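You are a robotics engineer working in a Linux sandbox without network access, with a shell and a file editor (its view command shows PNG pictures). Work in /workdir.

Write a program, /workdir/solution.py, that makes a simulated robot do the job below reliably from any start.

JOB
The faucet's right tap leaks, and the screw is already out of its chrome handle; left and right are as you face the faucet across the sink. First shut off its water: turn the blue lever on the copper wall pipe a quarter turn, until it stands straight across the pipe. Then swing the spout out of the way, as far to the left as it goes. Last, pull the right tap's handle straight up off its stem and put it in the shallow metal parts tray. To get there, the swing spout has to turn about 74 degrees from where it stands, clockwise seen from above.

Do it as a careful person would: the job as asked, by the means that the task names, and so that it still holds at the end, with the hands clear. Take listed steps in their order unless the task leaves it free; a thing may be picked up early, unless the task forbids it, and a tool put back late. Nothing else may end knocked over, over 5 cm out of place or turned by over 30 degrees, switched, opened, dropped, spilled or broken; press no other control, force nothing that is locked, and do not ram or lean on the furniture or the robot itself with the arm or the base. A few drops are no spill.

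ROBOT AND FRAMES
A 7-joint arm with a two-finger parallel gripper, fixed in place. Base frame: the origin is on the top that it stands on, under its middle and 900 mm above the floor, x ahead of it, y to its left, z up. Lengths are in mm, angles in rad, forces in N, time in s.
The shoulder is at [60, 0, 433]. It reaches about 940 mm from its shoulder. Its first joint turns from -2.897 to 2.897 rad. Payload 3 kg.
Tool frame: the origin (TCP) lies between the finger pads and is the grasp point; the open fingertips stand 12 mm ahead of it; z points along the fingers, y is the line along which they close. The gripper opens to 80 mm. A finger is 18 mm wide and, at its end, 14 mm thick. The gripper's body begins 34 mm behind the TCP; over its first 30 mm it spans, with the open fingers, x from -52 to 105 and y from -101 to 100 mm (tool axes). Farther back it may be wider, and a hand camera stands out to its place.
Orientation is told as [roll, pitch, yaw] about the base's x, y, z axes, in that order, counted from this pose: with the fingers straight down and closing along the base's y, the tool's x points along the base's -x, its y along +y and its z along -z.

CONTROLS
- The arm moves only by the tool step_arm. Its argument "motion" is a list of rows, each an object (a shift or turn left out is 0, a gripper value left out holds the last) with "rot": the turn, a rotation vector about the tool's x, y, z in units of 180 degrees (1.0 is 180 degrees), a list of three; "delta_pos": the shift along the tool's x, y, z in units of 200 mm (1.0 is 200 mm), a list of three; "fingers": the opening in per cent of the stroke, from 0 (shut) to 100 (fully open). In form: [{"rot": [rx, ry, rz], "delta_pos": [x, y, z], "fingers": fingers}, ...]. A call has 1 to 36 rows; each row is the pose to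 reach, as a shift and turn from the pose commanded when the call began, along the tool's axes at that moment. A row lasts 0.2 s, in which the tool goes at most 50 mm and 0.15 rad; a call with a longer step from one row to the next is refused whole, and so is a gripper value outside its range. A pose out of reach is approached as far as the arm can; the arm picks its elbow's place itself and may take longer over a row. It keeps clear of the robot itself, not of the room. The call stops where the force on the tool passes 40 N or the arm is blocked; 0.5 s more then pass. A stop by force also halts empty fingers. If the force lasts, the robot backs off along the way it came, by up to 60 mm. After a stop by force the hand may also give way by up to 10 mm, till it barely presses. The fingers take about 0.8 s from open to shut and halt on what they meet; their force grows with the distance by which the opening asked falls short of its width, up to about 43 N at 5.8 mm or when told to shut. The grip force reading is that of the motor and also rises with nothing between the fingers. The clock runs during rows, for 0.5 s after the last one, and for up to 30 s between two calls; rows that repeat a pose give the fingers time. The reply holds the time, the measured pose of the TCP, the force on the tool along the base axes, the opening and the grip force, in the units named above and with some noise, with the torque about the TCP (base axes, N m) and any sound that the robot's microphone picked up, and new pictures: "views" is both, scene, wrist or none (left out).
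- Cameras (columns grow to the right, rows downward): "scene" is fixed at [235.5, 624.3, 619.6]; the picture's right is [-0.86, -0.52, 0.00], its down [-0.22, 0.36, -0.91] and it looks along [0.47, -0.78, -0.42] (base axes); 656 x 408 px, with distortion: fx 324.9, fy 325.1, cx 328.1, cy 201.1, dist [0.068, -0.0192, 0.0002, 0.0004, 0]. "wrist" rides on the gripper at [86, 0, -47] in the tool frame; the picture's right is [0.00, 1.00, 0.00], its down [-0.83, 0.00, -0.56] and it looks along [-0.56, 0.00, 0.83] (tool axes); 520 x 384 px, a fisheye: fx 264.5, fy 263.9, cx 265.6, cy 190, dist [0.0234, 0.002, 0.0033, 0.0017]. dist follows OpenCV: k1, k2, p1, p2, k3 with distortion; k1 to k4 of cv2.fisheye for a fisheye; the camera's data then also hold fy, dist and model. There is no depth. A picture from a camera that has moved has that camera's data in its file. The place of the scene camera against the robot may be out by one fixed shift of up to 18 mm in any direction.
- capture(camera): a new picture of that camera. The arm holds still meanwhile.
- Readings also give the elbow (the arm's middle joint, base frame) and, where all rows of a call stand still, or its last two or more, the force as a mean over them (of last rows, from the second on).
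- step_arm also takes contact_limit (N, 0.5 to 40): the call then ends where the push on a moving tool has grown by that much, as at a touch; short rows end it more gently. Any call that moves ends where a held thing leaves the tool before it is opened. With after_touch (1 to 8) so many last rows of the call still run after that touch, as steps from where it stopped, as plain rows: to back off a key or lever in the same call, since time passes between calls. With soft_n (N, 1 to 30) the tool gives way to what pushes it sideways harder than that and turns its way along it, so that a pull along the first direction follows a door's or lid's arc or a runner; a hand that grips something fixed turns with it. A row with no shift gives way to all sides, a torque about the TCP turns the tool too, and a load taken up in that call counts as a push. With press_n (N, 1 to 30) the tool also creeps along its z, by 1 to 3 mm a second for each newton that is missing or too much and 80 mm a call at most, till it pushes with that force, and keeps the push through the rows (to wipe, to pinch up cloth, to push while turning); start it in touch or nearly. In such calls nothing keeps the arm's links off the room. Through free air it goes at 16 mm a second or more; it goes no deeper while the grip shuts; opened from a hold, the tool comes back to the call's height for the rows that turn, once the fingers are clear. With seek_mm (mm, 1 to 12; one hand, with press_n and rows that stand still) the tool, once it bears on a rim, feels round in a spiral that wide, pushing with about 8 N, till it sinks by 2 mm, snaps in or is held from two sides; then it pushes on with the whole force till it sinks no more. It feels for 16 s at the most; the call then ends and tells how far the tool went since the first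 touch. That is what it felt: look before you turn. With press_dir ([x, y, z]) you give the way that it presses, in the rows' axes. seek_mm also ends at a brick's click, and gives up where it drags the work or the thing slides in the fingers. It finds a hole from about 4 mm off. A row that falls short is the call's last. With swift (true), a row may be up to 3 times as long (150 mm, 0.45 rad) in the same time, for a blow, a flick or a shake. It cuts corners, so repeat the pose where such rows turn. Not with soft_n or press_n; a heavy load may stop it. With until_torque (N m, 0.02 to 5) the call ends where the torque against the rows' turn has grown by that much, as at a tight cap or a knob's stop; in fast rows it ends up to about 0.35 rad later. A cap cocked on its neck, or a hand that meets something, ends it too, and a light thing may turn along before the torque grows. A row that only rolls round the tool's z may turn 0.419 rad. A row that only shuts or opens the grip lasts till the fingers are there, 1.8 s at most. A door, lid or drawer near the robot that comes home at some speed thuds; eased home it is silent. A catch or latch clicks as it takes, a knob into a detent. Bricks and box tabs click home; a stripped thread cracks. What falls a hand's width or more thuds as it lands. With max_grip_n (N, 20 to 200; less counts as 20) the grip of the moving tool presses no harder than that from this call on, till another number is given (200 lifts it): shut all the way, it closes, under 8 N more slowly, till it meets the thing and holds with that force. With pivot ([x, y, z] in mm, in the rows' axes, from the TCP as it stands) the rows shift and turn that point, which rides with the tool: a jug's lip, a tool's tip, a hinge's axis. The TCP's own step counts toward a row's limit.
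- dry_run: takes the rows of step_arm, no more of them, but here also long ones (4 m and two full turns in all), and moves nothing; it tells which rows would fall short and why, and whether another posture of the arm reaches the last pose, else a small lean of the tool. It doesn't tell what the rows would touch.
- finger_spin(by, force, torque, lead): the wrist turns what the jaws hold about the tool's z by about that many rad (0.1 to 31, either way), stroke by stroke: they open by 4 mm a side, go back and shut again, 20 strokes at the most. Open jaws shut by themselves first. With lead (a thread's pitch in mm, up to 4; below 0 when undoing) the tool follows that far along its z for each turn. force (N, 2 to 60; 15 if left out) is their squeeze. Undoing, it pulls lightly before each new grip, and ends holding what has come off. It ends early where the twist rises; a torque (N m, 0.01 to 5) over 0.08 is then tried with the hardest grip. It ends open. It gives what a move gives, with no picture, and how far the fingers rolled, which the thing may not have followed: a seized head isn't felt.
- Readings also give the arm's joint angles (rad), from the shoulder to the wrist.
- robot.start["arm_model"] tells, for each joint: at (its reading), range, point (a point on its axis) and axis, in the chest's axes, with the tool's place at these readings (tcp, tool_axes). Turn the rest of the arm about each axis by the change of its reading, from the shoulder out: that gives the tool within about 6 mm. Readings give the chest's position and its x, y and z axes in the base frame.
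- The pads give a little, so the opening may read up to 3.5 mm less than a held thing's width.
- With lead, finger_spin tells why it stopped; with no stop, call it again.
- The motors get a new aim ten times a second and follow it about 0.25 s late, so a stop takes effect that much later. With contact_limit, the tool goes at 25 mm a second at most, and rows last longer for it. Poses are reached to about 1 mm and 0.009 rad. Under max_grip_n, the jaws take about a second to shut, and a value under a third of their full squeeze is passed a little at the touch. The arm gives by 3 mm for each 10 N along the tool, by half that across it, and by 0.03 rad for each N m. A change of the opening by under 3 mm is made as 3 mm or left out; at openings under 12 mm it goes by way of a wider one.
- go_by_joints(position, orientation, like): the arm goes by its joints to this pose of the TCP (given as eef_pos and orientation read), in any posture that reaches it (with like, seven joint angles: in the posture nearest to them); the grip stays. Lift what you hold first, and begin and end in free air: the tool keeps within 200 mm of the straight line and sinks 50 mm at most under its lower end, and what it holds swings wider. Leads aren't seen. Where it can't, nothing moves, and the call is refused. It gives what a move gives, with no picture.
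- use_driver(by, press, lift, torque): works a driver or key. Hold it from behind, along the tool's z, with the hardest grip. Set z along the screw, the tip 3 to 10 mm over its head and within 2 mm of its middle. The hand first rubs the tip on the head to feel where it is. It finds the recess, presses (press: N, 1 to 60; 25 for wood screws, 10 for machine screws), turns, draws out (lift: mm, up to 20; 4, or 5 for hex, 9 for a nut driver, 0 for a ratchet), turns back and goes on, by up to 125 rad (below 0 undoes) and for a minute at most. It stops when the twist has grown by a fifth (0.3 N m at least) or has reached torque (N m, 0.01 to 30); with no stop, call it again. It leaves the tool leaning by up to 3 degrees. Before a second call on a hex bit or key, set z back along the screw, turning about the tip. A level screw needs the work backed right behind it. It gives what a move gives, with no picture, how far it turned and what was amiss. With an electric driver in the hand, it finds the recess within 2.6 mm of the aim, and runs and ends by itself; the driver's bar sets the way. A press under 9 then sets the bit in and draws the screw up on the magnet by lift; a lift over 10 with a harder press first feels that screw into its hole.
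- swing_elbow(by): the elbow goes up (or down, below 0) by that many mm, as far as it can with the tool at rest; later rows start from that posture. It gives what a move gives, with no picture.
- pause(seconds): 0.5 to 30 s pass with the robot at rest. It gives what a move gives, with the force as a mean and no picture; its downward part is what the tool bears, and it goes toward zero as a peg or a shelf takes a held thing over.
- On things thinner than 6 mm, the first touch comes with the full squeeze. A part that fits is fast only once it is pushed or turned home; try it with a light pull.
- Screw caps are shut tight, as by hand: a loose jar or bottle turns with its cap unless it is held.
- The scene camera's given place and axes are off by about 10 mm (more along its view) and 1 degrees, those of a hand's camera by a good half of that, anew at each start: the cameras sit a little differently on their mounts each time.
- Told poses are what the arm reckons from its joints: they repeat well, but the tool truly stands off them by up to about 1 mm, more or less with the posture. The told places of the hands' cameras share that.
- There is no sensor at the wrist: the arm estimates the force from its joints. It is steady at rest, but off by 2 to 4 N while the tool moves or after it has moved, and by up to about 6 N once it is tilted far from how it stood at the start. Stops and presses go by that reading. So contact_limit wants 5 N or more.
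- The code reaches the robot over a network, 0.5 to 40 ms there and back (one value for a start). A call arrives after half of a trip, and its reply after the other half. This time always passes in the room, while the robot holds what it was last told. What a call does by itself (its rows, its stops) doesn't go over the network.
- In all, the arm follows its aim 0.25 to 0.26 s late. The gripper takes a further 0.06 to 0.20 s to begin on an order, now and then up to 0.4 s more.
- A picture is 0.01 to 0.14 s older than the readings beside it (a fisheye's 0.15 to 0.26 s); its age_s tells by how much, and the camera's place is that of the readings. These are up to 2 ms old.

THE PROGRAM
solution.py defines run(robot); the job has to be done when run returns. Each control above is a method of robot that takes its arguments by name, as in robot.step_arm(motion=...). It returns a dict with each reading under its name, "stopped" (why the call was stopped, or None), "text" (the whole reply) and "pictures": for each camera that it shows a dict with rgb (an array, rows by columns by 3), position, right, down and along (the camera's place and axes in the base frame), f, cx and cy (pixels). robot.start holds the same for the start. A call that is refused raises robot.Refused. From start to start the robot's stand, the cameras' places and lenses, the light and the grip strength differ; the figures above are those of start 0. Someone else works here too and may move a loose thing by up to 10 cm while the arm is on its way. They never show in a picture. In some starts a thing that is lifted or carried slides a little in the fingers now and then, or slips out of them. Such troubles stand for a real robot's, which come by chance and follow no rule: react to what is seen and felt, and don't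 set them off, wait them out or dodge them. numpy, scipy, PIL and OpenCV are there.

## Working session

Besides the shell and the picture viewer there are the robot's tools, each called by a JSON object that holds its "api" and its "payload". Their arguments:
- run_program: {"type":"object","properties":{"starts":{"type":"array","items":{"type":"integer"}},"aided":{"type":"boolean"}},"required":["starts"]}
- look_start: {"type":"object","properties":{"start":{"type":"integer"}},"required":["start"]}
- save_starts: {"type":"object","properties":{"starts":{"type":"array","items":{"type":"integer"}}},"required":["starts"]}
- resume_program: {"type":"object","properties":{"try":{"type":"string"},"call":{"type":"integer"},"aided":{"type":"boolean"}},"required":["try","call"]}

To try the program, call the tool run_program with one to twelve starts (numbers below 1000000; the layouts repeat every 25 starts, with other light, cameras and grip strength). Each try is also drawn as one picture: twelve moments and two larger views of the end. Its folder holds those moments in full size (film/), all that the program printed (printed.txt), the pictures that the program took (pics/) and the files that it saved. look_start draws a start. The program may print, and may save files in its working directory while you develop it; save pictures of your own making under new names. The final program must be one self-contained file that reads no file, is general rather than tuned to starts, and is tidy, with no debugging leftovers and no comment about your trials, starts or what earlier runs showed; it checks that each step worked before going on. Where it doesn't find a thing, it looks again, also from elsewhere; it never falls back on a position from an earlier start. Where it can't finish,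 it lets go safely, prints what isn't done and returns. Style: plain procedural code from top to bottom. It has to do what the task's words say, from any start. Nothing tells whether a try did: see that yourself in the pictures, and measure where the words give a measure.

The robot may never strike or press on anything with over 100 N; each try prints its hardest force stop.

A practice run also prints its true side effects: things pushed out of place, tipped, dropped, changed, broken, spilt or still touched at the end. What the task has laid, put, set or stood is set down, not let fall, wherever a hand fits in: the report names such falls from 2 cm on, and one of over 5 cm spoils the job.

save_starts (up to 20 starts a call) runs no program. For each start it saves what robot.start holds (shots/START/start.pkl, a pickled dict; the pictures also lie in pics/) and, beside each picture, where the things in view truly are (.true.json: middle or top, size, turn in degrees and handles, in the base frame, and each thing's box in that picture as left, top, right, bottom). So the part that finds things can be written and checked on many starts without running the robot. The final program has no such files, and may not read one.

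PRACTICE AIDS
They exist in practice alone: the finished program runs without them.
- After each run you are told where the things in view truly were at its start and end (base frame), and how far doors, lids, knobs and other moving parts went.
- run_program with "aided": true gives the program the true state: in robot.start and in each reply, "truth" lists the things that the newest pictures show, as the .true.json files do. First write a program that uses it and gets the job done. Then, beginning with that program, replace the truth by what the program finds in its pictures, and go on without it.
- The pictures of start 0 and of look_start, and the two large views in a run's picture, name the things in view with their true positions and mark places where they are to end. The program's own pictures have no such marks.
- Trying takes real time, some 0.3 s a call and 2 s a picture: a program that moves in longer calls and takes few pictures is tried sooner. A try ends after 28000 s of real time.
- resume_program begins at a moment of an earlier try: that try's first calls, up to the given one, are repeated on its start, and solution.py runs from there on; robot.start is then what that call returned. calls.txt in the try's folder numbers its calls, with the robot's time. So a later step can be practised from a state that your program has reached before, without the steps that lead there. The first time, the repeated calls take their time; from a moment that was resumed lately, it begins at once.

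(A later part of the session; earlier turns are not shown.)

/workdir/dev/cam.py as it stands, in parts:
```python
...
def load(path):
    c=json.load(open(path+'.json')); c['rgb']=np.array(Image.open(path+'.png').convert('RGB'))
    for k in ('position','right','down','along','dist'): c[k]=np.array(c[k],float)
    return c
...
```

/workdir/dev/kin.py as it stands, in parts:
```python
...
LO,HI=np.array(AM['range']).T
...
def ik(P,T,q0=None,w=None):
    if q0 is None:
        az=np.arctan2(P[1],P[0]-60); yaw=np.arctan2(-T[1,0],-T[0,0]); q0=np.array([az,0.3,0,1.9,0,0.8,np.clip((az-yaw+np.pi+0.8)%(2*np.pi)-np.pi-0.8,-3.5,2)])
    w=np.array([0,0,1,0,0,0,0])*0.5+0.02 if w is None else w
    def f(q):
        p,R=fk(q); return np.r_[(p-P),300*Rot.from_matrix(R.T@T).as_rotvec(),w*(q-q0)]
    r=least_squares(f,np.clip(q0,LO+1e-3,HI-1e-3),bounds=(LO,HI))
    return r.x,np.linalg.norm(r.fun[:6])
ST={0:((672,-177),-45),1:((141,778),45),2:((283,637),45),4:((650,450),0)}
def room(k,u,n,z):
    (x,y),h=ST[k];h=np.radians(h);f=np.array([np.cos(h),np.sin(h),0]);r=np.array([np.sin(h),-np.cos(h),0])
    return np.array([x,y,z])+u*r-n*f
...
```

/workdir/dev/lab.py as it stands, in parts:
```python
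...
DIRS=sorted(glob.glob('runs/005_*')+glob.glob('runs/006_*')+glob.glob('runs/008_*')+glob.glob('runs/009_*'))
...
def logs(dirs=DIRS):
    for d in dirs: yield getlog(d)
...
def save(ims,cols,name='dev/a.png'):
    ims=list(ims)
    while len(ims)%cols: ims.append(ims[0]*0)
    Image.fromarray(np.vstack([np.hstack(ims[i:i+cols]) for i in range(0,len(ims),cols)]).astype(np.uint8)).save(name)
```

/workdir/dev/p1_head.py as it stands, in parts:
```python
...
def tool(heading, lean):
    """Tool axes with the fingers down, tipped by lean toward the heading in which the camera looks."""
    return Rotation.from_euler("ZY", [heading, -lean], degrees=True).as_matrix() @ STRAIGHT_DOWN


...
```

```bash
cd /workdir && cat dev/base.py dev/collect_run2.py dev/head.py; cat dev/e8.py
```

```text
import pickle
import numpy as np
import cv2
from scipy.spatial.transform import Rotation as Rot

R0 = np.diag([-1.0, 1.0, -1.0])
UP = np.array([0, 0, 1.0])
def pose(r):
    return np.array(r["eef_pos"], float), Rot.from_euler("xyz", r["orientation"]).as_matrix() @ R0
def rows_to(p0, Ra, way, fingers=None, step=40.0, turn=0.13):
    rows = []
    p, R = p0, Ra
    for q, Q in way:
        w = Rot.from_matrix(R.T @ Q).as_rotvec()
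        n = int(max(1, np.ceil(np.linalg.norm(q - p) / step), np.ceil(np.linalg.norm(w) / turn)))
        for k in range(1, n + 1):
            pk = p + (q - p) * k / n
            Rk = R @ Rot.from_rotvec(w * k / n).as_matrix()
            row = {"rot": (Rot.from_matrix(Ra.T @ Rk).as_rotvec() / np.pi).tolist(), "delta_pos": (Ra.T @ (pk - p0) / 200).tolist()}
            if fingers is not None: row["fingers"] = fingers
            rows.append(row)
        p, R = q, Q
    return rows
def brief(r):
    return f"t={r['t']} p={r['eef_pos']} o={r['orientation']} F={r['force']} T={r['ft_torque']} w={r['width']} gf={r['gripper_force']} q={r['joint angles']} el={r['elbow']} stop={r['stopped']}"
def tool(yaw, tilt, roll=0.0):
    return Rot.from_euler("z", np.radians(yaw)).as_matrix() @ Rot.from_euler("y", -np.radians(tilt)).as_matrix() @ R0 @ Rot.from_euler("z", np.radians(roll)).as_matrix()
def run(robot):
    S = {"r": robot.start}
    log = []
    T = {}
    def note(r):
        if "eef_pos" in r: S["r"] = r
        for t in r.get("truth", []): T[t["name"]] = t
    note(robot.start)
    S["cmd"] = pose(S["r"])
    out_file = open("detail.txt", "w")
    def short(r): return f"p={r['eef_pos']} F={r['force']} w={r['width']} gf={r['gripper_force']} q={r['joint angles']} stop={r['stopped']}"
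    def say(*a): print(*a, file=out_file, flush=True)
    def go(way, tag="", fingers=None, step=40.0, **kw):
        p, R = S["cmd"]
        rows = rows_to(p, R, way, fingers, step)
        r = robot.step_arm(motion=rows, **kw); note(r)
        S["cmd"] = pose(r) if r["stopped"] else way[-1]
        say(tag, len(rows), "miss", np.round(way[-1][0] - pose(r)[0], 1), short(r))
        if r["stopped"] and tag != "touch": print(tag, r["stopped"][:90])
        return r
    def look(tag):
        r = robot.capture(camera="wrist"); note(r)
        log.append(dict(tag=tag, cam=r["pictures"]["wrist"], r={k: v for k, v in S["r"].items() if k != "pictures"}, truth=dict(T)))
    def grip(f):
        note(robot.step_arm(motion=[{"fingers": f}])); say("grip", short(S["r"]))
    def out(az, rad=400, z=520): return np.array([60 + rad * np.cos(np.radians(az)), rad * np.sin(np.radians(az)), z]), tool(az, 12)
    def joints(az):
        q, Q = out(az)
        r = robot.go_by_joints(position=q.tolist(), orientation=Rot.from_matrix(Q @ R0).as_euler("xyz").tolist(), like=[np.radians(az), -0.5, 0, 2.3, 0, 1.1, 0]); note(r)
        S["cmd"] = pose(r)
    def to_stop(path, a0, a1, a2, da, rise, tag):
        go([path(a) for a in np.linspace(a0, a1, 18)], tag, step=12)
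        t = path(a1 + da)[0] - path(a1)[0]; t /= np.linalg.norm(t)
        ref = -np.dot(S["r"]["force"], t)
        fs = []
        for a in np.arange(a1 + da, a2, da):
            r = go([path(a)], f"{tag}{a:.1f}")
            t = path(a + da)[0] - path(a)[0]; t /= np.linalg.norm(t)
            f = -np.dot(r["force"], t); fs.append(round(f))
            if f > ref + rise or r["stopped"]: break
        say(tag, round(ref), fs, a)
        return a
    try:
        p, R = pose(S["r"])
        az0 = np.degrees(np.arctan2(p[1], p[0] - 60))
        azs = [-90, -60, -30, 0, 30, 60, 90]
        if az0 > 0: azs = azs[::-1]
        joints(az0)
        for az in azs:
            joints(az); look(f"survey{az}")
        V = T["cold shut-off valve"]; n = np.array(V["axis"], float); n /= np.linalg.norm(n); u = np.cross(UP, n)
        H = np.degrees(np.arctan2(-n[1], -n[0]))
        C = np.array(V["pivot"], float) + 3 * n
        azl = np.degrees(np.arctan2(C[1], C[0] - 60))
        joints(azl)
        go([(C + 130 * n - 70 * u + 150 * UP, tool(H - 20, 15))], "lv1"); look("lever1")
        go([(C + 130 * n + 70 * u + 150 * UP, tool(H + 20, 15))], "lv2"); look("lever2")
        def lp(a):
            t = np.radians(a); d = u * np.sin(t) + UP * np.cos(t); tt = u * np.cos(t) - UP * np.sin(t)
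            Q = tool(H, np.interp(a, [25, 75], [38, 18]))
            return C + 85 * d - 8.5 * tt - 1.5 * n - Q @ [0, -14, 12], Q
        q, Q = lp(-8)
        go([(q + 70 * n + 40 * UP, Q)], "pre"); look("lever3")
        grip(0)
        go([(q, Q)], "in", step=12)
        a = to_stop(lp, -8, 86, 105, 1.0, 9, "lever")
        p, R = lp(a - 12)
        go([(p, R), (p + 60 * UP + 80 * n, R)], "off", step=15)
        grip(100)
        go([(C + 130 * n + 50 * u + 120 * UP, tool(H, 15))], "lv7"); look("lever7")
        go([out(azl)], "back")
        joints(azl)
        F = np.array(T["swing spout"]["pivot"], float); F[2] = 0
        azf = np.degrees(np.arctan2(F[1], F[0] - 60))
        joints(azf)
        go([(F + 110 * n - 40 * u + 280 * UP, tool(H, 0))], "f1"); look("faucet1")
        go([(F + 60 * n + 110 * u + 240 * UP, tool(H + 50, 0))], "f2"); look("faucet2")
        def sp(b, z=143):
            t = np.radians(b); e = n * np.cos(t) + u * np.sin(t); tt = u * np.cos(t) - n * np.sin(t)
            return F + 105 * e + 8 * tt + 14 * u + 9 * n + z * UP, tool(H, 8)
        go([sp(30, 220)], "spre"); look("faucet3")
        grip(0)
        go([sp(30)], "sin", step=12)
        b = to_stop(sp, 30, -56, -75, -0.7, 9, "spout")
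        go([sp(b + 10), sp(b + 10, 230)], "soff", step=15)
        grip(100)
        go([(F + 60 * n - 40 * u + 260 * UP, tool(H, 0))], "f6"); look("faucet6")
        G = F + 50.8 * u + 60 * UP
        tray = np.array(T["parts tray"]["centre"], float); tray[2] = 0
        go([(F + 200 * u + 100 * n + 260 * UP, tool(H + 30, 0)), (tray + 240 * UP - 20 * u + 10 * n, tool(H + 60, 0))], "t0"); look("tray0")
        go([(F + 200 * u + 100 * n + 260 * UP, tool(H + 30, 0))], "t0")
        go([(G + 10 * n + 120 * UP, tool(H, 0))], "h1"); look("handle1")
        go([(G + 45 * n + 10 * u + 130 * UP, tool(H + 80, 0))], "h2"); look("handle2")
        Q = tool(H + 45, 20); back = -Q[:, 2]
        go([(G + 110 * UP + 10 * n + 10 * u, Q)], "over"); look("handle3")
        go([(G + 55 * back, Q)], "pre"); look("handle4")
        grip(75)
        go([(G, Q)], "in", step=6, contact_limit=8)
        grip(0); look("held")
        def held(r): return r["width"] > 25 and r["gripper_force"] > 10 and not r["stopped"]
        def hinfo():
            h = T["cold tap handle"]; c = np.array(h["centre"]) - F
            return f"handle u={c @ u:.0f} n={c @ n:.0f} z={c[2]:.0f} tilt={h['tilt']} yaw={h['yaw'] - H + 90:.0f}"
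        Q2 = tool(H + 60, 20)
        tray = np.array(T["parts tray"]["centre"], float); tray[2] = 0
        P = tray + 15 * n
        ok = held(go([(G + 43 * UP, Q)], "up", step=4))
        ok = ok and held(go([(G + 43 * UP + 50 * u, Q), (G + 8 * UP + 85 * u, Q), (F + 300 * u + 68 * UP, Q)], "carry1", step=15))
        ok = ok and held(go([(P + 68 * UP, Q2)], "carry2", step=15))
        if ok:
            look("tray2")
            print("tray", tray, T["parts tray"]["centre"], T["parts tray"]["yaw"], hinfo())
            r = go([(P + 20 * UP, Q2)], "touch", step=2, contact_limit=6); look("touch")
            print("touch", r["eef_pos"][2], r["width"], hinfo())
            grip(75)
            p, R = S["cmd"]
            go([(p - 50 * Q2[:, 2], Q2), (p + 130 * UP, Q2)], "away", step=15, fingers=75); grip(100); look("away1")
            go([(p + 160 * UP - 20 * n, tool(H + 10, 0))], "away"); look("away2")
        else:
            p, R = pose(S["r"]); print("LOST at", np.round([(p - F) @ u, (p - F) @ n]))
            go([(p + 150 * UP + 30 * n, R)], "rise", fingers=100)
            x = (p - F) @ u
            go([(F + (x - 40) * u + 60 * n + 260 * UP, tool(H, 0))], "s"); look("search1")
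            go([(F + x * u + 80 * n + 260 * UP, tool(H + 60, 0))], "s"); look("search2")
            print(hinfo())
        c = np.array(T["cold tap handle"]["centre"], float) - F
        for k, (yaw, du, dn, z) in enumerate(((0, 0, 0, 170), (45, 10, 20, 160), (90, 10, 40, 180), (-40, -10, 20, 200))):
            least = 10 if c @ u < 230 else 90
            go([(F + (c @ u + du) * u + max(c @ n + dn, least + (yaw != 0) * 15) * n + max(z, 200 if c @ u < 130 else 0) * UP, tool(H + yaw, 0))], "c"); look(f"close{k}")
        print(hinfo())
    finally:
        pickle.dump(log, open("log.pkl", "wb"))
S, LOG, T = {}, [], {}
def note(r):
    if "eef_pos" in r: S["r"] = r
    for t in r.get("truth", []): T[t["name"]] = t
    return r
def begin(robot):
    S["robot"] = robot
    note(robot.start); note(robot.pause(seconds=0.5)); S["cmd"] = pose(S["r"])
def short(r): return f"p={r['eef_pos']} F={r['force']} w={r['width']} gf={r['gripper_force']} stop={(r['stopped'] or '')[:50]}"
def go(way, tag="", fingers=None, step=40.0, **kw):
    p, R = S["cmd"]
    r = note(S["robot"].step_arm(motion=rows_to(p, R, way, fingers, step), **kw))
    S["cmd"] = pose(r) if r["stopped"] else way[-1]
    if tag: print(tag, "miss", np.round(way[-1][0] - pose(r)[0], 1), short(r))
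    return r
def look(tag):
    r = note(S["robot"].capture(camera="wrist"))
    LOG.append(dict(tag=tag, cam=r["pictures"]["wrist"], r={k: v for k, v in S["r"].items() if k != "pictures"}, truth=dict(T)))
    pickle.dump(LOG, open("log.pkl", "wb"))
def grip(f): return note(S["robot"].step_arm(motion=[{"fingers": f}]))
def frame():
    y = np.radians(T["hot tap handle"]["yaw"] + 180); u = np.array([np.cos(y), np.sin(y), 0]); n = np.cross(u, UP)
    F = np.array(T["swing spout"]["pivot"], float); F[2] = 0
    return F, u, n, np.degrees(np.arctan2(-n[1], -n[0]))
exec(open('dev/lab.py').read())
def edge_field(rgb, faint=0.02):
    soft = np.log(cv2.GaussianBlur(rgb, (0, 0), 0.9) + 25)
    slope = (cv2.Sobel(soft, cv2.CV_32F, 0, 1) - 1j * cv2.Sobel(soft, cv2.CV_32F, 1, 0)) / 8
    power=(abs(slope) ** 2).mean(2)
    norm = power if MODE==0 else cv2.dilate(power,np.ones((3,3))) if MODE==1 else cv2.dilate(power,np.ones((5,5)))
    field = (slope ** 2).mean(2) / (norm + faint ** 2)
    return np.dstack([field.real, field.imag]).astype(np.float32)
def mk(P):
    rt,rh,rf,hf,r1,h1,r0=P
    def outline(guesses, eye):
        middle, axis = guesses[:, :3], handle_axis(guesses)
        side = unit(np.cross(axis, middle - eye))
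        near, far = middle + 23.5 * axis, middle - hf * axis
        far_rim = between(np.cross(axis, side)[:, None], side[:, None], np.linspace(-60, 60, 6))
        return [ring(near, axis, rt, 13), ring(near, axis, rh, 13), far[:, None] + rf * far_rim] + flanks(middle+h1*axis, middle-18*axis, r1, r0, eye, 8)
    return outline
MODE=int(sys.argv[1]); D=[]
for d in logs(DIRS[8:]):
    G=d['F']+50.8*d['W'][0]+52.5*UP
    D.append((d['W'],G,[d['view'](t) for t in ('handle1','handle2','handle3','handle4')]))
    if 'close0' in d['by'] and d['T']['cold tap handle']['tilt']==0:
        h=d['T']['cold tap handle']; D.append((d['W'],np.array(h['centre'])-4*level(h['yaw'])-0.5*UP,[d['view'](t) for t in ('close0','close1','close2')]))
r=np.arange(-4.5,4.6,0.5); L=lattice(r,r)
def total(P):
    s=[]
    for W,G,V in D:
        for v in V:
            dd=unit(G-v['eye']); a=unit(np.cross(dd,UP)); b=np.cross(dd,a)
            s.append(agreement([v],mk(P),np.c_[G+L[:,:1]*a+L[:,1:]*b,np.zeros((len(L),2))]).max())
    return np.mean(s)
P=np.array([14.5,8.8,17,21.5,16.5,20,18]); best=total(P)
for it in range(2):
    for k in (0,1,2,3,4,6):
        for s in (0.5,-0.5):
            while True:
                Q=P.copy(); Q[k]+=s; t=total(Q)
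                if t<=best: break
                P,best=Q,t
print(MODE,P,round(best,3))
r=range(-12,13,3); E=[]
for W,G,V in D:
    g=np.r_[G+[5,-4,0],0,0]+lattice(r,r,(-3,0,3),[0],[0])
    a,s=best_fit(V,mk(P),g,(1.5,1.5,1.5,0,0)); b,_=best_fit(V,mk(P),g[1::3],(1.5,1.5,0,0,0)); c,_=refine(V,mk(P),a,(1.5,1.5,1.5,4,4))
    E.append(np.r_[W@(a[:3]-G),W@(b[:3]-G),W@(c[:3]-G),c[3:],s*10])
E=np.array(E); print(E.mean(0),'\n',E.std(0),'\n',abs(E).max(0))
```

```bash
cd /workdir && cat dev/e4.py dev/e5.py dev/e6.py | head -150; cat dev/kin.py | head -60; cat dev/touch_run.py dev/slip_run.py
```

```text
exec(open('dev/lab.py').read())
for d in logs(DIRS[int(sys.argv[1])::4]):
    W=d['W']; lever=d['C']+63*UP; s=d['name']
    for faint in (0.02,0.04,0.07):
        V=[d['view'](t) for t in d['survey']]
        for v in V: v['edges']=edge_field(v['rgb'],faint)*v['free'][...,None]
        spots = lattice(np.arange(-1100, 1100, 8), np.arange(-60, 160, 8)) @ W[:2] + lever * [1, 1, 0]
        spots = spots[np.linalg.norm(spots - SHOULDER, axis=1) < 950]
        g = np.array([[*spot, angle] for spot in spots for angle in range(-60, 61, 8)])
        near=np.linalg.norm(g[:,:3]-d['F'],axis=1)<45
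        a=best_fit(V, faucet_outline(W), g[near], (4, 4, 0, 4), least=2); b=best_fit(V, faucet_outline(W), g[~near], (4, 4, 0, 4), least=2)
        s+=f" | {a[1]:.2f} {b[1]:.2f} {(W@(b[0][:3]-d['F']))[:2].round()}"
    print(s,flush=True)
exec(open('dev/lab.py').read())
def top_outline(g,eye): return [ring(g[:,:3],UP,14.3),ring(g[:,:3],UP,8.5)]
def lateral(v,outline,g0,rng,step):
    d=unit(g0[:3]-v['eye']); a=unit(np.cross(d,UP)); b=np.cross(d,a)
    def o(g,eye): return outline(np.c_[g0[:3]+g[:,:1]*a+g[:,1:2]*b,np.tile(g0[3:],(len(g),1))],eye)
    r=np.arange(-rng,rng+.1,step); f,s=best_fit([v],o,lattice(r,r),(step/2,step/2),1.0,tries=2)
    return g0[:3]+f[0]*a+f[1]*b,s
out=[]
for d in logs():
    W=d['W']; by=d['by']; obs=[]
    for t in by:
        v=d['view'](t); tr=by[t]['truth']
        def vis(P,m=25):
            p=project(v,P[None])[0]; return m<p.real<520-m and m<p.imag<384 and sample(v['free'],np.array([[p+m*1j]]))[0,0]>0.9
        if t.startswith('survey') or t in('lever1','lever2','lever3','lever7'):
            a=90-tr['cold shut-off valve']['now'] if t=='lever7' else 0
            P=d['C']+3*W[1]+63*between(UP,W[0],a)
            if vis(P):
                X,s=lateral(blue_only(v),sleeve_outline(W[0]),np.r_[P,a],14,2)
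                if s>0.55: obs.append((t,'lever' if a<45 else 'lever_end',P,project(v,X[None])[0]))
        if t in('handle1','handle2','handle3','handle4','faucet6','faucet7','faucet8','faucet2'):
            P=d['F']+50.8*W[0]+76*UP
            if vis(P,10):
                X,s=lateral(v,top_outline,P,6,1.5)
                if s>0.4: obs.append((t,'handle',P,project(v,X[None])[0]))
        if t.startswith('survey') or t in('tray0',):
            P=np.array(d['tray']['centre'])*[1,1,0]
            if vis(P,40):
                X,s=lateral(v,tray_outline,np.r_[P,d['tray']['yaw']],14,2)
                if s>0.6: obs.append((t,'tray',P,project(v,X[None])[0]))
    t=d['survey'][-1]; p,R=pose_of(by[t]['r']); pads=project(d['view'](t),p+PADS@R.T)
    cams={t:{k:x for k,x in by[t]['cam'].items() if k!='rgb'} for t in by}
    out.append(dict(name=d['name'],W=W,obs=obs,pads=pads,padpose=(t,p,R),cams=cams,fix=d['fix'])); print(d['name'],len(obs),end='; ',flush=True)
pickle.dump(out,open('dev/obs.pkl','wb'))
exec(open('dev/lab.py').read())
D=pickle.load(open('dev/obs.pkl','rb'))
def mv(c,x):
    A=np.array([c['right'],c['down'],c['along']],float)
    return dict(eye=np.array(c['position'])+x[:3]@A,axes=Rotation.from_rotvec(x[3:],degrees=True).as_matrix().T@A,focal=np.array([c['f'],c['fy']]),middle=np.array([c['cx'],c['cy']]),dist=np.array(c['dist'])[:4])
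def proj(v,P):
    x,y,z=((P-v['eye'])@v['axes'].T).T; off=np.hypot(x,y); a=np.arctan2(off,z); b=a*np.polyval(np.r_[v['dist'][::-1],1],a*a)/off
    return v['focal'][0]*x*b+v['middle'][0]+1j*(v['focal'][1]*y*b+v['middle'][1])
def res(z,show=False):
    out=[]
    for k,d in enumerate(D):
        x=z[8+6*k:14+6*k]; t,p,R=d['padpose']
        m=(proj(mv(d['cams'][t],x),p+np.array([[z[0],z[3]-z[1],z[2]],[z[0],z[3]+z[1],z[2]]])@R.T)-d['pads'])/0.7; out+=[m.real,m.imag]
        ms=[]
        for t,kind,P,uv in d['obs']:
            if kind=='lever': P=P+z[4]*d['W'][1]+z[5]*UP
            if kind=='lever_end': P=P+z[4]*d['W'][1]+z[5]*d['W'][0]
            if kind=='handle': P=P+z[6]*UP
            if kind=='tray': P=P+z[7]*UP
            v=mv(d['cams'][t],x); ms.append((proj(v,P)-uv)/(0.4+220/np.linalg.norm(P-v['eye'])))
        ms=np.array(ms); out+=[ms.real,ms.imag,x[:3]/6,x[3:]/0.6]
        if show: print(d['name'],x.round(2),d['fix'],f"rms {np.sqrt((abs(ms)**2).mean()):.2f}")
    return np.concatenate(out+[z[4:8]/[2,3,0.7,2]])
r=least_squares(res,np.r_[0.85,44.25,2.46,0,np.zeros(4+6*len(D))],loss='soft_l1')
np.set_printoptions(precision=2); print(r.x[:8],np.sqrt(np.diag(np.linalg.inv(r.jac.T@r.jac)))[:8]); res(r.x,True)
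X=r.x[8:].reshape(-1,6); print(X.mean(0),X.std(0))
import sys; sys.path.insert(0,'dev')
import pickle,numpy as np
from base import *
from scipy.optimize import least_squares
s0=pickle.load(open('shots/0/start.pkl','rb')); AM=s0['arm_model']
LO,HI=np.array(AM['range']).T
def fk(q,all_=False):
    R=np.eye(3);t=np.array([0,0,433.]);pts=[]
    for a,p,d in zip(AM['axis'],AM['point'],np.array(q)-AM['at']):
        a=np.array(a)/np.linalg.norm(a);p=np.array(p)
        pts.append(R@p+t)
        Q=Rot.from_rotvec(a*d).as_matrix()
        t=t+R@(p-Q@p);R=R@Q
    T=R@np.array(AM['tool_axes']).T; P=R@np.array(AM['tcp'])+t
    return (P,T,pts) if all_ else (P,T)
def ik(P,T,q0=None,w=None):
    if q0 is None:
        az=np.arctan2(P[1],P[0]-60); yaw=np.arctan2(-T[1,0],-T[0,0]); q0=np.array([az,0.3,0,1.9,0,0.8,np.clip((az-yaw+np.pi+0.8)%(2*np.pi)-np.pi-0.8,-3.5,2)])
    w=np.array([0,0,1,0,0,0,0])*0.5+0.02 if w is None else w
    def f(q):
        p,R=fk(q); return np.r_[(p-P),300*Rot.from_matrix(R.T@T).as_rotvec(),w*(q-q0)]
    r=least_squares(f,np.clip(q0,LO+1e-3,HI-1e-3),bounds=(LO,HI))
    return r.x,np.linalg.norm(r.fun[:6])
ST={0:((672,-177),-45),1:((141,778),45),2:((283,637),45),4:((650,450),0)}
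def room(k,u,n,z):
    (x,y),h=ST[k];h=np.radians(h);f=np.array([np.cos(h),np.sin(h),0]);r=np.array([np.sin(h),-np.cos(h),0])
    return np.array([x,y,z])+u*r-n*f
if __name__=='__main__':
    np.set_printoptions(precision=2,suppress=True,linewidth=150)
    def show(name,u,n,z,yaw,tilt,roll=0):
        print(name,(u,n,z,yaw,tilt,roll))
        for k in ST:
            q,e=ik(room(k,u,n,z),tool(ST[k][1]+yaw,tilt,roll)); print('   ',k,q,round(e,1))
    show('lever',555,-24,315,0,40); show('lever end',655,-24,245,0,40); show('lever pre',555,60,400,0,40)
    show('lever',555,-24,315,0,30);show('lever pre',555,60,380,0,30)
    show('spout',50,110,140,0,15);show('spout end',-90,70,140,0,15)
    show('handle',55,0,58,90,25);show('handle',55,0,58,60,25);show('handle',55,0,58,45,30);show('handle up',55,0,140,60,25)
    show('tray',470,150,35,60,25);show('tray',470,150,35,90,25);show('tray',470,150,35,0,25)
def run(robot):
    begin(robot); look("first")
    F, u, n, H = frame()
    def at(a, b, z): return F + a * u + b * n + z * UP
    def room(): p = pose(S["r"])[0] - F; return np.round([p @ u, p @ n, p[2]], 1)
    go([(at(90, 30, 200), tool(H + 45, 20)), (at(200, 40, 200), tool(H + 45, 20))])
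    grip(100)
    for yaw, tilt, z in ((0, 0, 35), (0, 20, 35), (0, 30, 38), (20, 20, 35), (20, 30, 38), (45, 20, 35), (45, 20, 52), (45, 30, 40), (70, 20, 35), (90, 20, 35), (90, 20, 100)):
        Q = tool(H + yaw, tilt); start = np.interp(yaw, [0, 90], [-15, 35])
        go([(at(200, 40, 90), Q), (at(200, start, z), Q)])
        r = go([(at(200, start - 75, z), Q)], step=3, contact_limit=6)
        print(yaw, tilt, z, room(), bool(r["stopped"]), r["ft_torque"])
        go([(at(200, 40, 90), Q)])
    for tilt in (20, 30, 40):
        Q = tool(H + 10, tilt)
        go([(at(268, 0, 110), Q), (at(268, 0, 60), Q)])
        r = go([(at(268, 0, 10), Q)], step=3, contact_limit=6)
        print("down", tilt, room(), bool(r["stopped"]), r["ft_torque"])
        go([(at(268, 0, 110), Q)])
    Q = tool(H + 45, 20)
    go([(at(100, 20, 140), Q), (at(50.8, 0, 60) - 50 * Q[:, 2], Q)]); grip(70)
    go([(at(50.8, 0, 60), Q)], step=10)
    r = go([(at(50.8, 0, 32), Q)], step=2, contact_limit=6); print("deep", room(), r["force"], r["ft_torque"]); look("deep")
    go([(at(50.8, 0, 60), Q), (at(50.8, 0, 60) - 60 * Q[:, 2], Q)])
def run(robot):
    begin(robot); look("first")
    F, u, n, H = frame()
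    G = F + 50.8 * u + 52 * UP
    Q = tool(H + 45, 20)
    def info(tag):
        look(tag); h = T["cold tap handle"]; r = S["r"]; c = np.array(h["centre"]) - r["eef_pos"]
        print(tag, r["t"], np.round([c @ u, c @ n, c[2]]), h["tilt"], round(h["yaw"] - H + 90), r["width"], r["gripper_force"], r["force"], (r["stopped"] or "")[:40])
    grip(75)
    go([(G, Q)], "in", step=6, contact_limit=8)
    grip(0); info("held")
    for q in [G + z * UP for z in (8, 16, 24, 32, 38, 43)] + [G + 43 * UP + x * u for x in (15, 30, 50)] + [G + 20 * UP + 70 * u] + [G + 5 * UP + x * u for x in (90, 130, 170, 210, 250)]:
        r = go([(q, Q)], step=8); info(str(np.round([(q - G) @ u, (q - G)[2]])))
        if r["width"] < 20: break
```

View /workdir/start0/pics/000_scene.png

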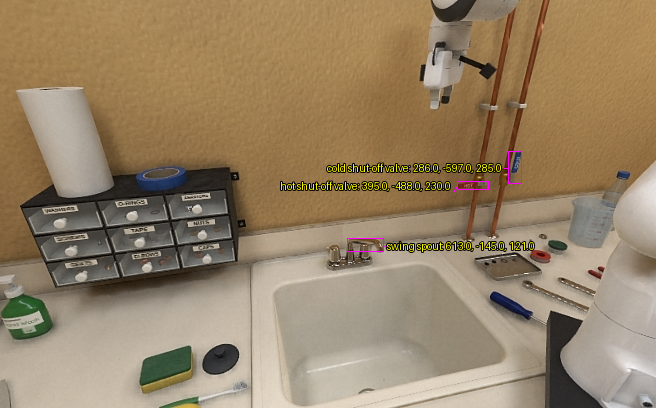

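```bash
cd /workdir && ls runs/009_start8 runs/009_start8/pics | head -40; python3 - <<'E'
import json,glob
d=json.load(open(glob.glob('shots/0/pics/*scene*.true.json')[0]))
for t in (d if isinstance(d,list) else d.get('things',d)): print(t)
E
```

```text
runs/009_start8:
calls.txt
detail.txt
film
film.png
log.pkl
pics
printed.txt
solution.py

runs/009_start8/pics:
000_scene.json
000_scene.png
000_wrist.json
000_wrist.png
003_wrist.json
003_wrist.png
006_wrist.json
006_wrist.png
008_wrist.json
008_wrist.png
010_wrist.json
010_wrist.png
012_wrist.json
012_wrist.png
015_wrist.json
015_wrist.png
017_wrist.json
017_wrist.png
021_wrist.json
021_wrist.png
023_wrist.json
023_wrist.png
025_wrist.json
025_wrist.png
050_wrist.json
050_wrist.png
056_wrist.json
056_wrist.png
059_wrist.json
{'name': 'cold shut-off valve', 'centre': [286.0, -597.0, 285.0], 'handles': [[286.0, -597.0, 300.0]], 'moves': 'turns', 'axis': [-0.71, 0.71, 0.0], 'pivot': [288.0, -599.0, 230.0], 'now': 90.0, 'shut_open': [0.0, 90.0], 'box': [508, 151, 521, 183]}
{'name': 'swing spout', 'centre': [613.0, -145.0, 121.0], 'handles': [[595.0, -136.0, 134.0]], 'moves': 'turns', 'axis': [0.0, 0.0, 1.0], 'pivot': [672.0, -177.0, 61.0], 'now': 17.0, 'shut_open': [-60.0, 60.0], 'box': [347, 238, 383, 251]}
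{'name': 'hot shut-off valve', 'centre': [395.0, -488.0, 230.0], 'handles': [[406.0, -477.0, 230.0]], 'moves': 'turns', 'axis': [0.71, -0.71, 0.0], 'pivot': [359.0, -528.0, 230.0], 'now': -0.0, 'shut_open': [0.0, 90.0], 'box': [457, 181, 488, 189]}
```

```bash
cd /workdir && cat > dev/e9.py <<'E'
exec(open('dev/lab.py').read())
ims=[]
for d in logs(DIRS[8:]):
    by=d['by']
    if 'tray2' in by and len(ims)<6:
        ims+=[by['tray0']['cam']['rgb'],by['tray2']['cam']['rgb'],by['away2']['cam']['rgb']]
save(ims,3)
E
python3 dev/e9.py
cat > dev/k2.py <<'E'
exec(open('dev/kin.py').read().split("if __name__")[0])
np.set_printoptions(precision=2,suppress=True,linewidth=150)
print(LO,HI)
def show(name,u,n,z,yaw,tilt):
    print(name,(u,n,z,yaw,tilt),end=': ')
    for k in ST:
        q,e=ik(room(k,u,n,z),tool(ST[k][1]+yaw,tilt)); print(f"{e:5.1f}/{np.minimum(q-LO,HI-q).min():.2f}j{np.minimum(q-LO,HI-q).argmin()+1}",end='  ')
    print()
for lean in (20,10):
  for yaw in (0,20,40,60,80): show('tray',475,138,26,yaw,lean)
for yaw in (0,20,45): show('via',270,-15,45,yaw,20)
show('lv',570+32-35,-24+55,375,-28,38); show('lv',570+32+35,-24+55,375,28,38)
for u in (30,250,470): show('watch',u,90,260,0,0); show('watch',u,90,260,30,0)
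E
python3 dev/k2.py
python3 - <<'E'
import json,glob,collections
c=collections.Counter()
for f in glob.glob('/workdir/shots/*/pics/*.true.json'):
    d=json.load(open(f))
    for t in (d if isinstance(d,list) else d.get('things',d)):
        if 'pivot' in t: c[(t['name'],t['pivot'][2],t['now'])]+=1
        else: c[(t['name'],t['centre'][2],tuple(t.get('size',())))]+=1
for k in sorted(c): print(k,c[k])
E
```

```text
[-2.86 -1.73 -2.86  0.1  -2.86 -0.58 -3.65] [2.86 1.73 2.86 3.04 2.86 3.12 2.08]
tray (475, 138, 26, 0, 20):   0.0/0.08j6    0.0/0.08j6    0.0/0.20j6    0.0/0.04j6  
tray (475, 138, 26, 20, 20):   0.0/0.17j6    0.0/0.11j6    0.0/0.78j6    0.0/0.08j6  
tray (475, 138, 26, 40, 20):   0.0/0.79j4    0.0/0.19j6    0.0/0.87j6    0.0/0.18j6  
tray (475, 138, 26, 60, 20):   0.0/0.78j4    0.0/0.84j4    0.0/0.91j4    0.0/0.79j4  
tray (475, 138, 26, 80, 20):   0.0/0.79j4    0.0/0.82j4    0.0/0.94j4    0.0/0.78j4  
tray (475, 138, 26, 0, 10):   0.0/0.34j6    0.0/0.36j6    0.0/0.61j6    0.0/0.32j6  
tray (475, 138, 26, 20, 10):   0.0/0.42j6    0.0/0.38j6    0.0/0.68j6    0.0/0.35j6  
tray (475, 138, 26, 40, 10):   0.0/0.72j6    0.0/0.66j6    0.0/0.74j6    0.0/0.43j6  
tray (475, 138, 26, 60, 10):   0.0/0.75j4    0.0/0.72j6    0.0/0.81j6    0.0/0.72j6  
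tray (475, 138, 26, 80, 10):   0.0/0.74j4    0.0/0.77j6    0.0/0.86j6    0.0/0.75j4  
via (270, -15, 45, 0, 20):   0.0/0.35j6    0.0/0.69j6    0.0/0.47j6    0.0/0.52j6  
via (270, -15, 45, 20, 20):   0.0/0.39j6    0.0/0.55j6    0.0/0.51j6    0.0/0.49j6  
via (270, -15, 45, 45, 20):   0.0/0.79j6    0.0/0.73j6    0.0/0.83j6    0.0/0.73j6  
lv (567, 31, 375, -28, 38):   0.0/0.55j6    0.0/0.67j4    0.0/0.60j6    0.0/0.63j4  
lv (637, 31, 375, 28, 38):   0.0/0.98j4    0.0/0.79j4    0.0/1.16j4    0.0/0.79j4  
watch (30, 90, 260, 0, 0):   0.0/0.80j4    0.0/1.10j2    0.0/0.93j4    0.0/1.21j2  
watch (30, 90, 260, 30, 0):   0.0/0.80j4    0.0/1.10j2    0.0/0.93j4    0.0/1.21j2  
watch (250, 90, 260, 0, 0):   0.0/0.54j4    0.0/0.90j4    0.0/0.71j4    0.0/0.78j4  
watch (250, 90, 260, 30, 0):   0.0/0.54j4    0.0/0.90j4    0.0/0.71j4    0.0/0.78j4  
watch (470, 90, 260, 0, 0):   0.0/0.62j4    0.0/0.70j4    0.0/0.81j4    0.0/0.64j4  
watch (470, 90, 260, 30, 0):   0.0/0.62j4    0.0/0.70j4    0.0/0.81j4    0.0/0.64j4  
('cold shut-off valve', 230.0, 90.0) 50
('hot shut-off valve', 230.0, -0.0) 26
('spout outlet', 139.0, 0.0) 10
('swing spout', 61.0, 17.0) 50Traceback (most recent call last):
  File "/workdir/dev/e9.py", line 6, in <module>
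    ims+=[by['tray0']['cam']['rgb'],by['tray2']['cam']['rgb'],by['away2']['cam']['rgb']]
          ~~^^^^^^^^^
KeyError: 'tray0'
```

View /workdir/dev/a.png

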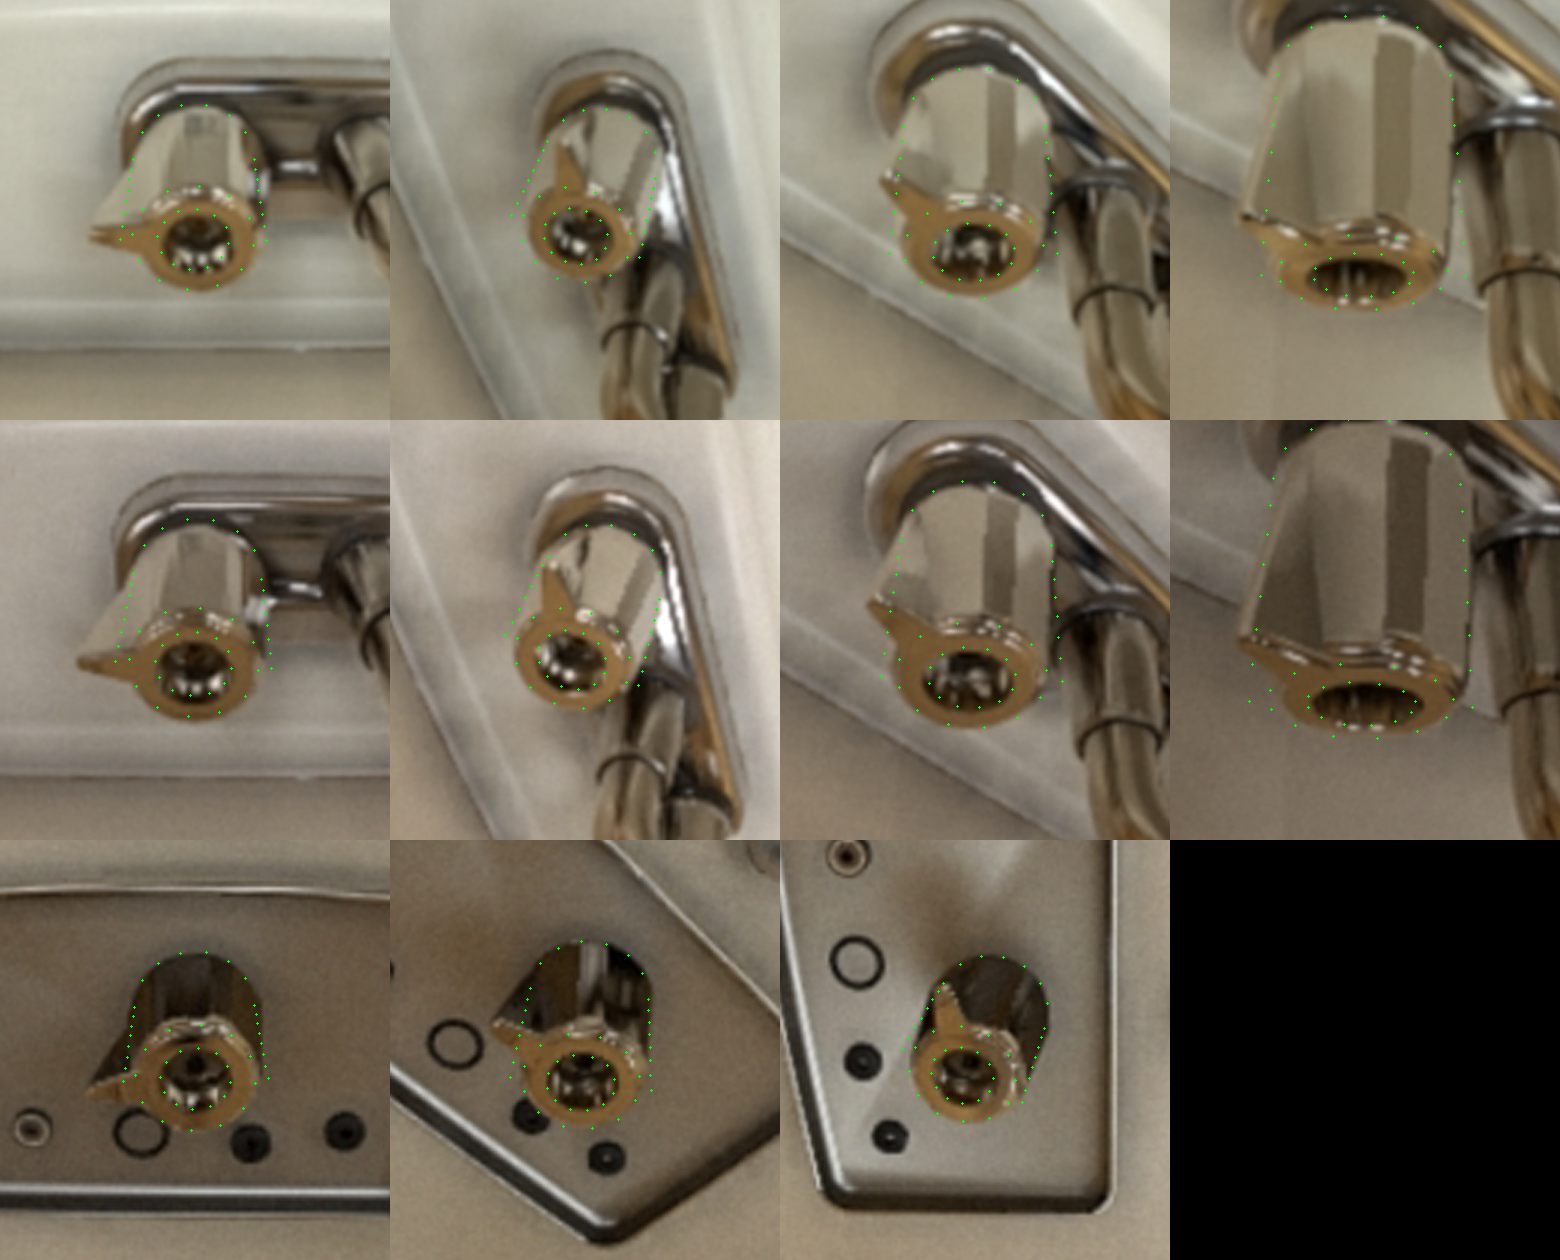

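```bash
cd /workdir && cat > dev/e9.py <<'E'
exec(open('dev/lab.py').read())
ims=[]
for d in logs(DIRS[8:]):
    by=d['by']
    if all(t in by for t in ('tray0','tray2','away2')) and len(ims)<9:
        ims+=[by['tray0']['cam']['rgb'],by['tray2']['cam']['rgb'],by['away2']['cam']['rgb']]
save(ims,3)
E
python3 dev/e9.py
```

```text
(no output)
```

View /workdir/dev/a.png

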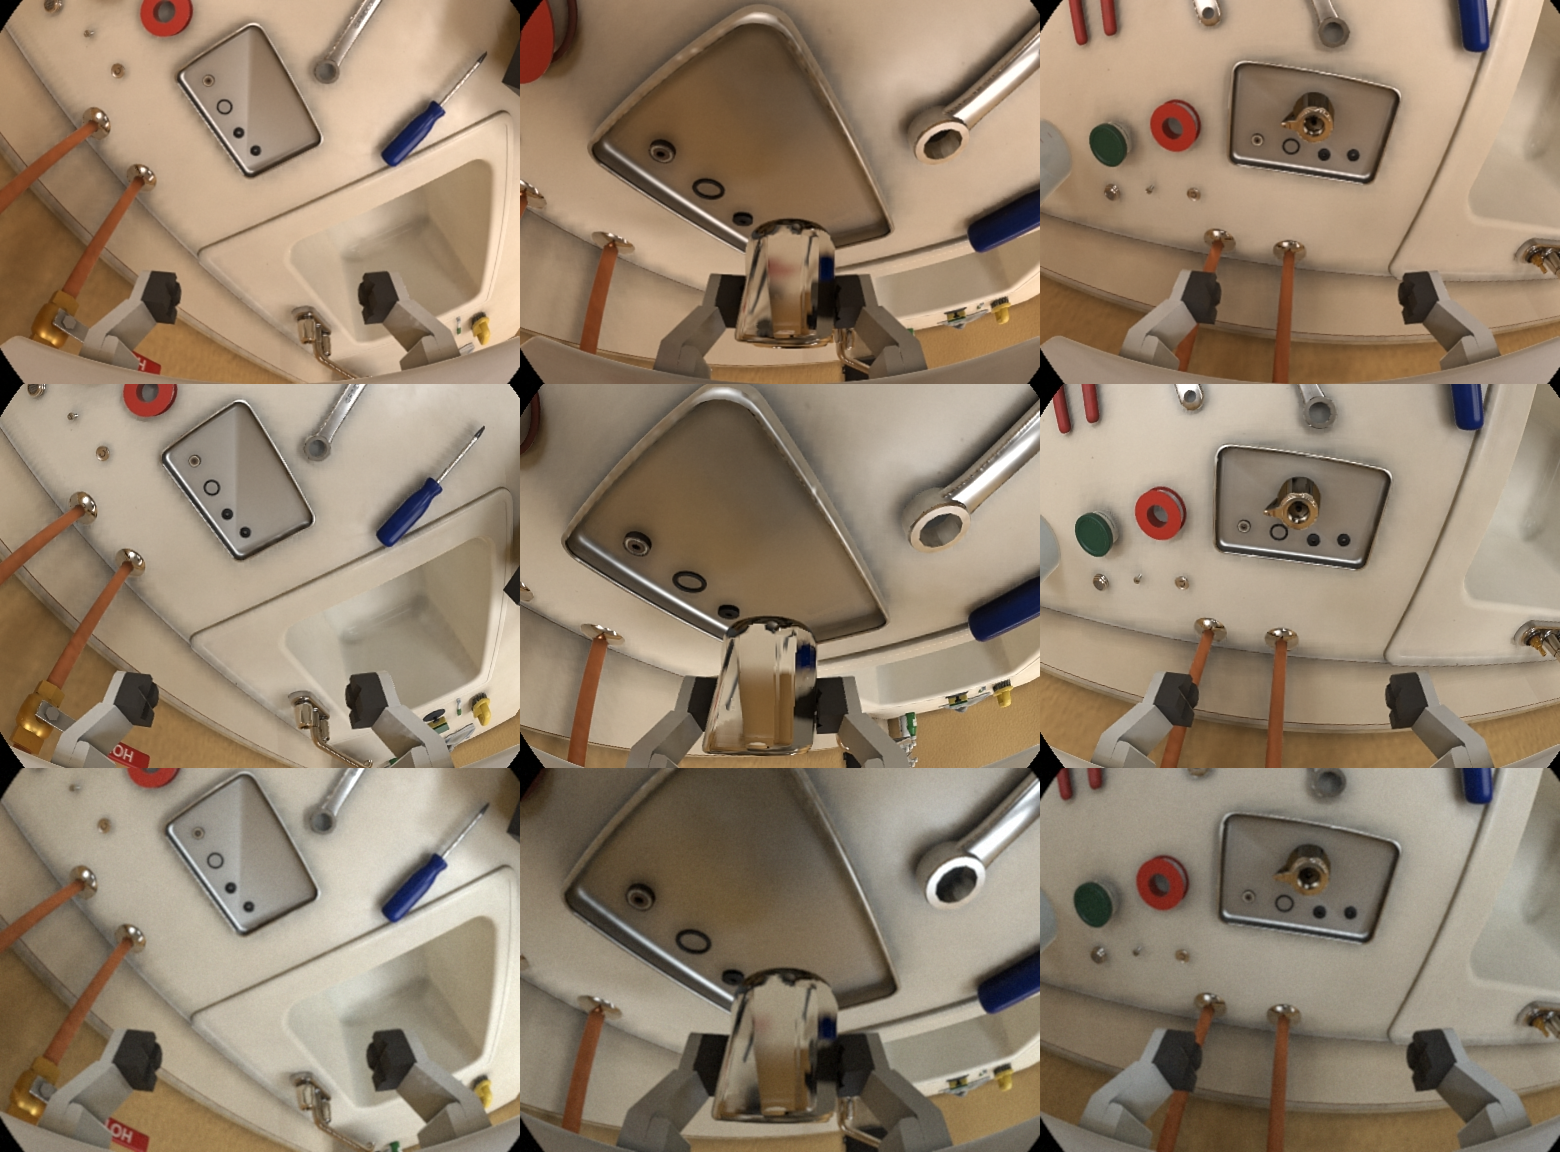

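```bash
cd /workdir && grep -n "dry_run" -A3 dev/*.py | head -30; grep -rh "fall short" runs/*/printed.txt runs/*/detail.txt 2>/dev/null | cut -c1-400 | head -8
```

```text
{'stopped': None, 'text': 'would fall short: row 2 (row 2: joint 1 at its end (1 is at the shoulder); short by 677.0 mm and 0.0 rad; no clear posture reaches the last pose from here)', 'would fall short': 'row 2 (row 2: joint 1 at its end (1 is at the shoulder); short by 677.0 mm and 0.0 rad; no clear posture reaches the last pose from here)', 'truth': [{'name': 'cold shut-off valve', 'centre': [6
```

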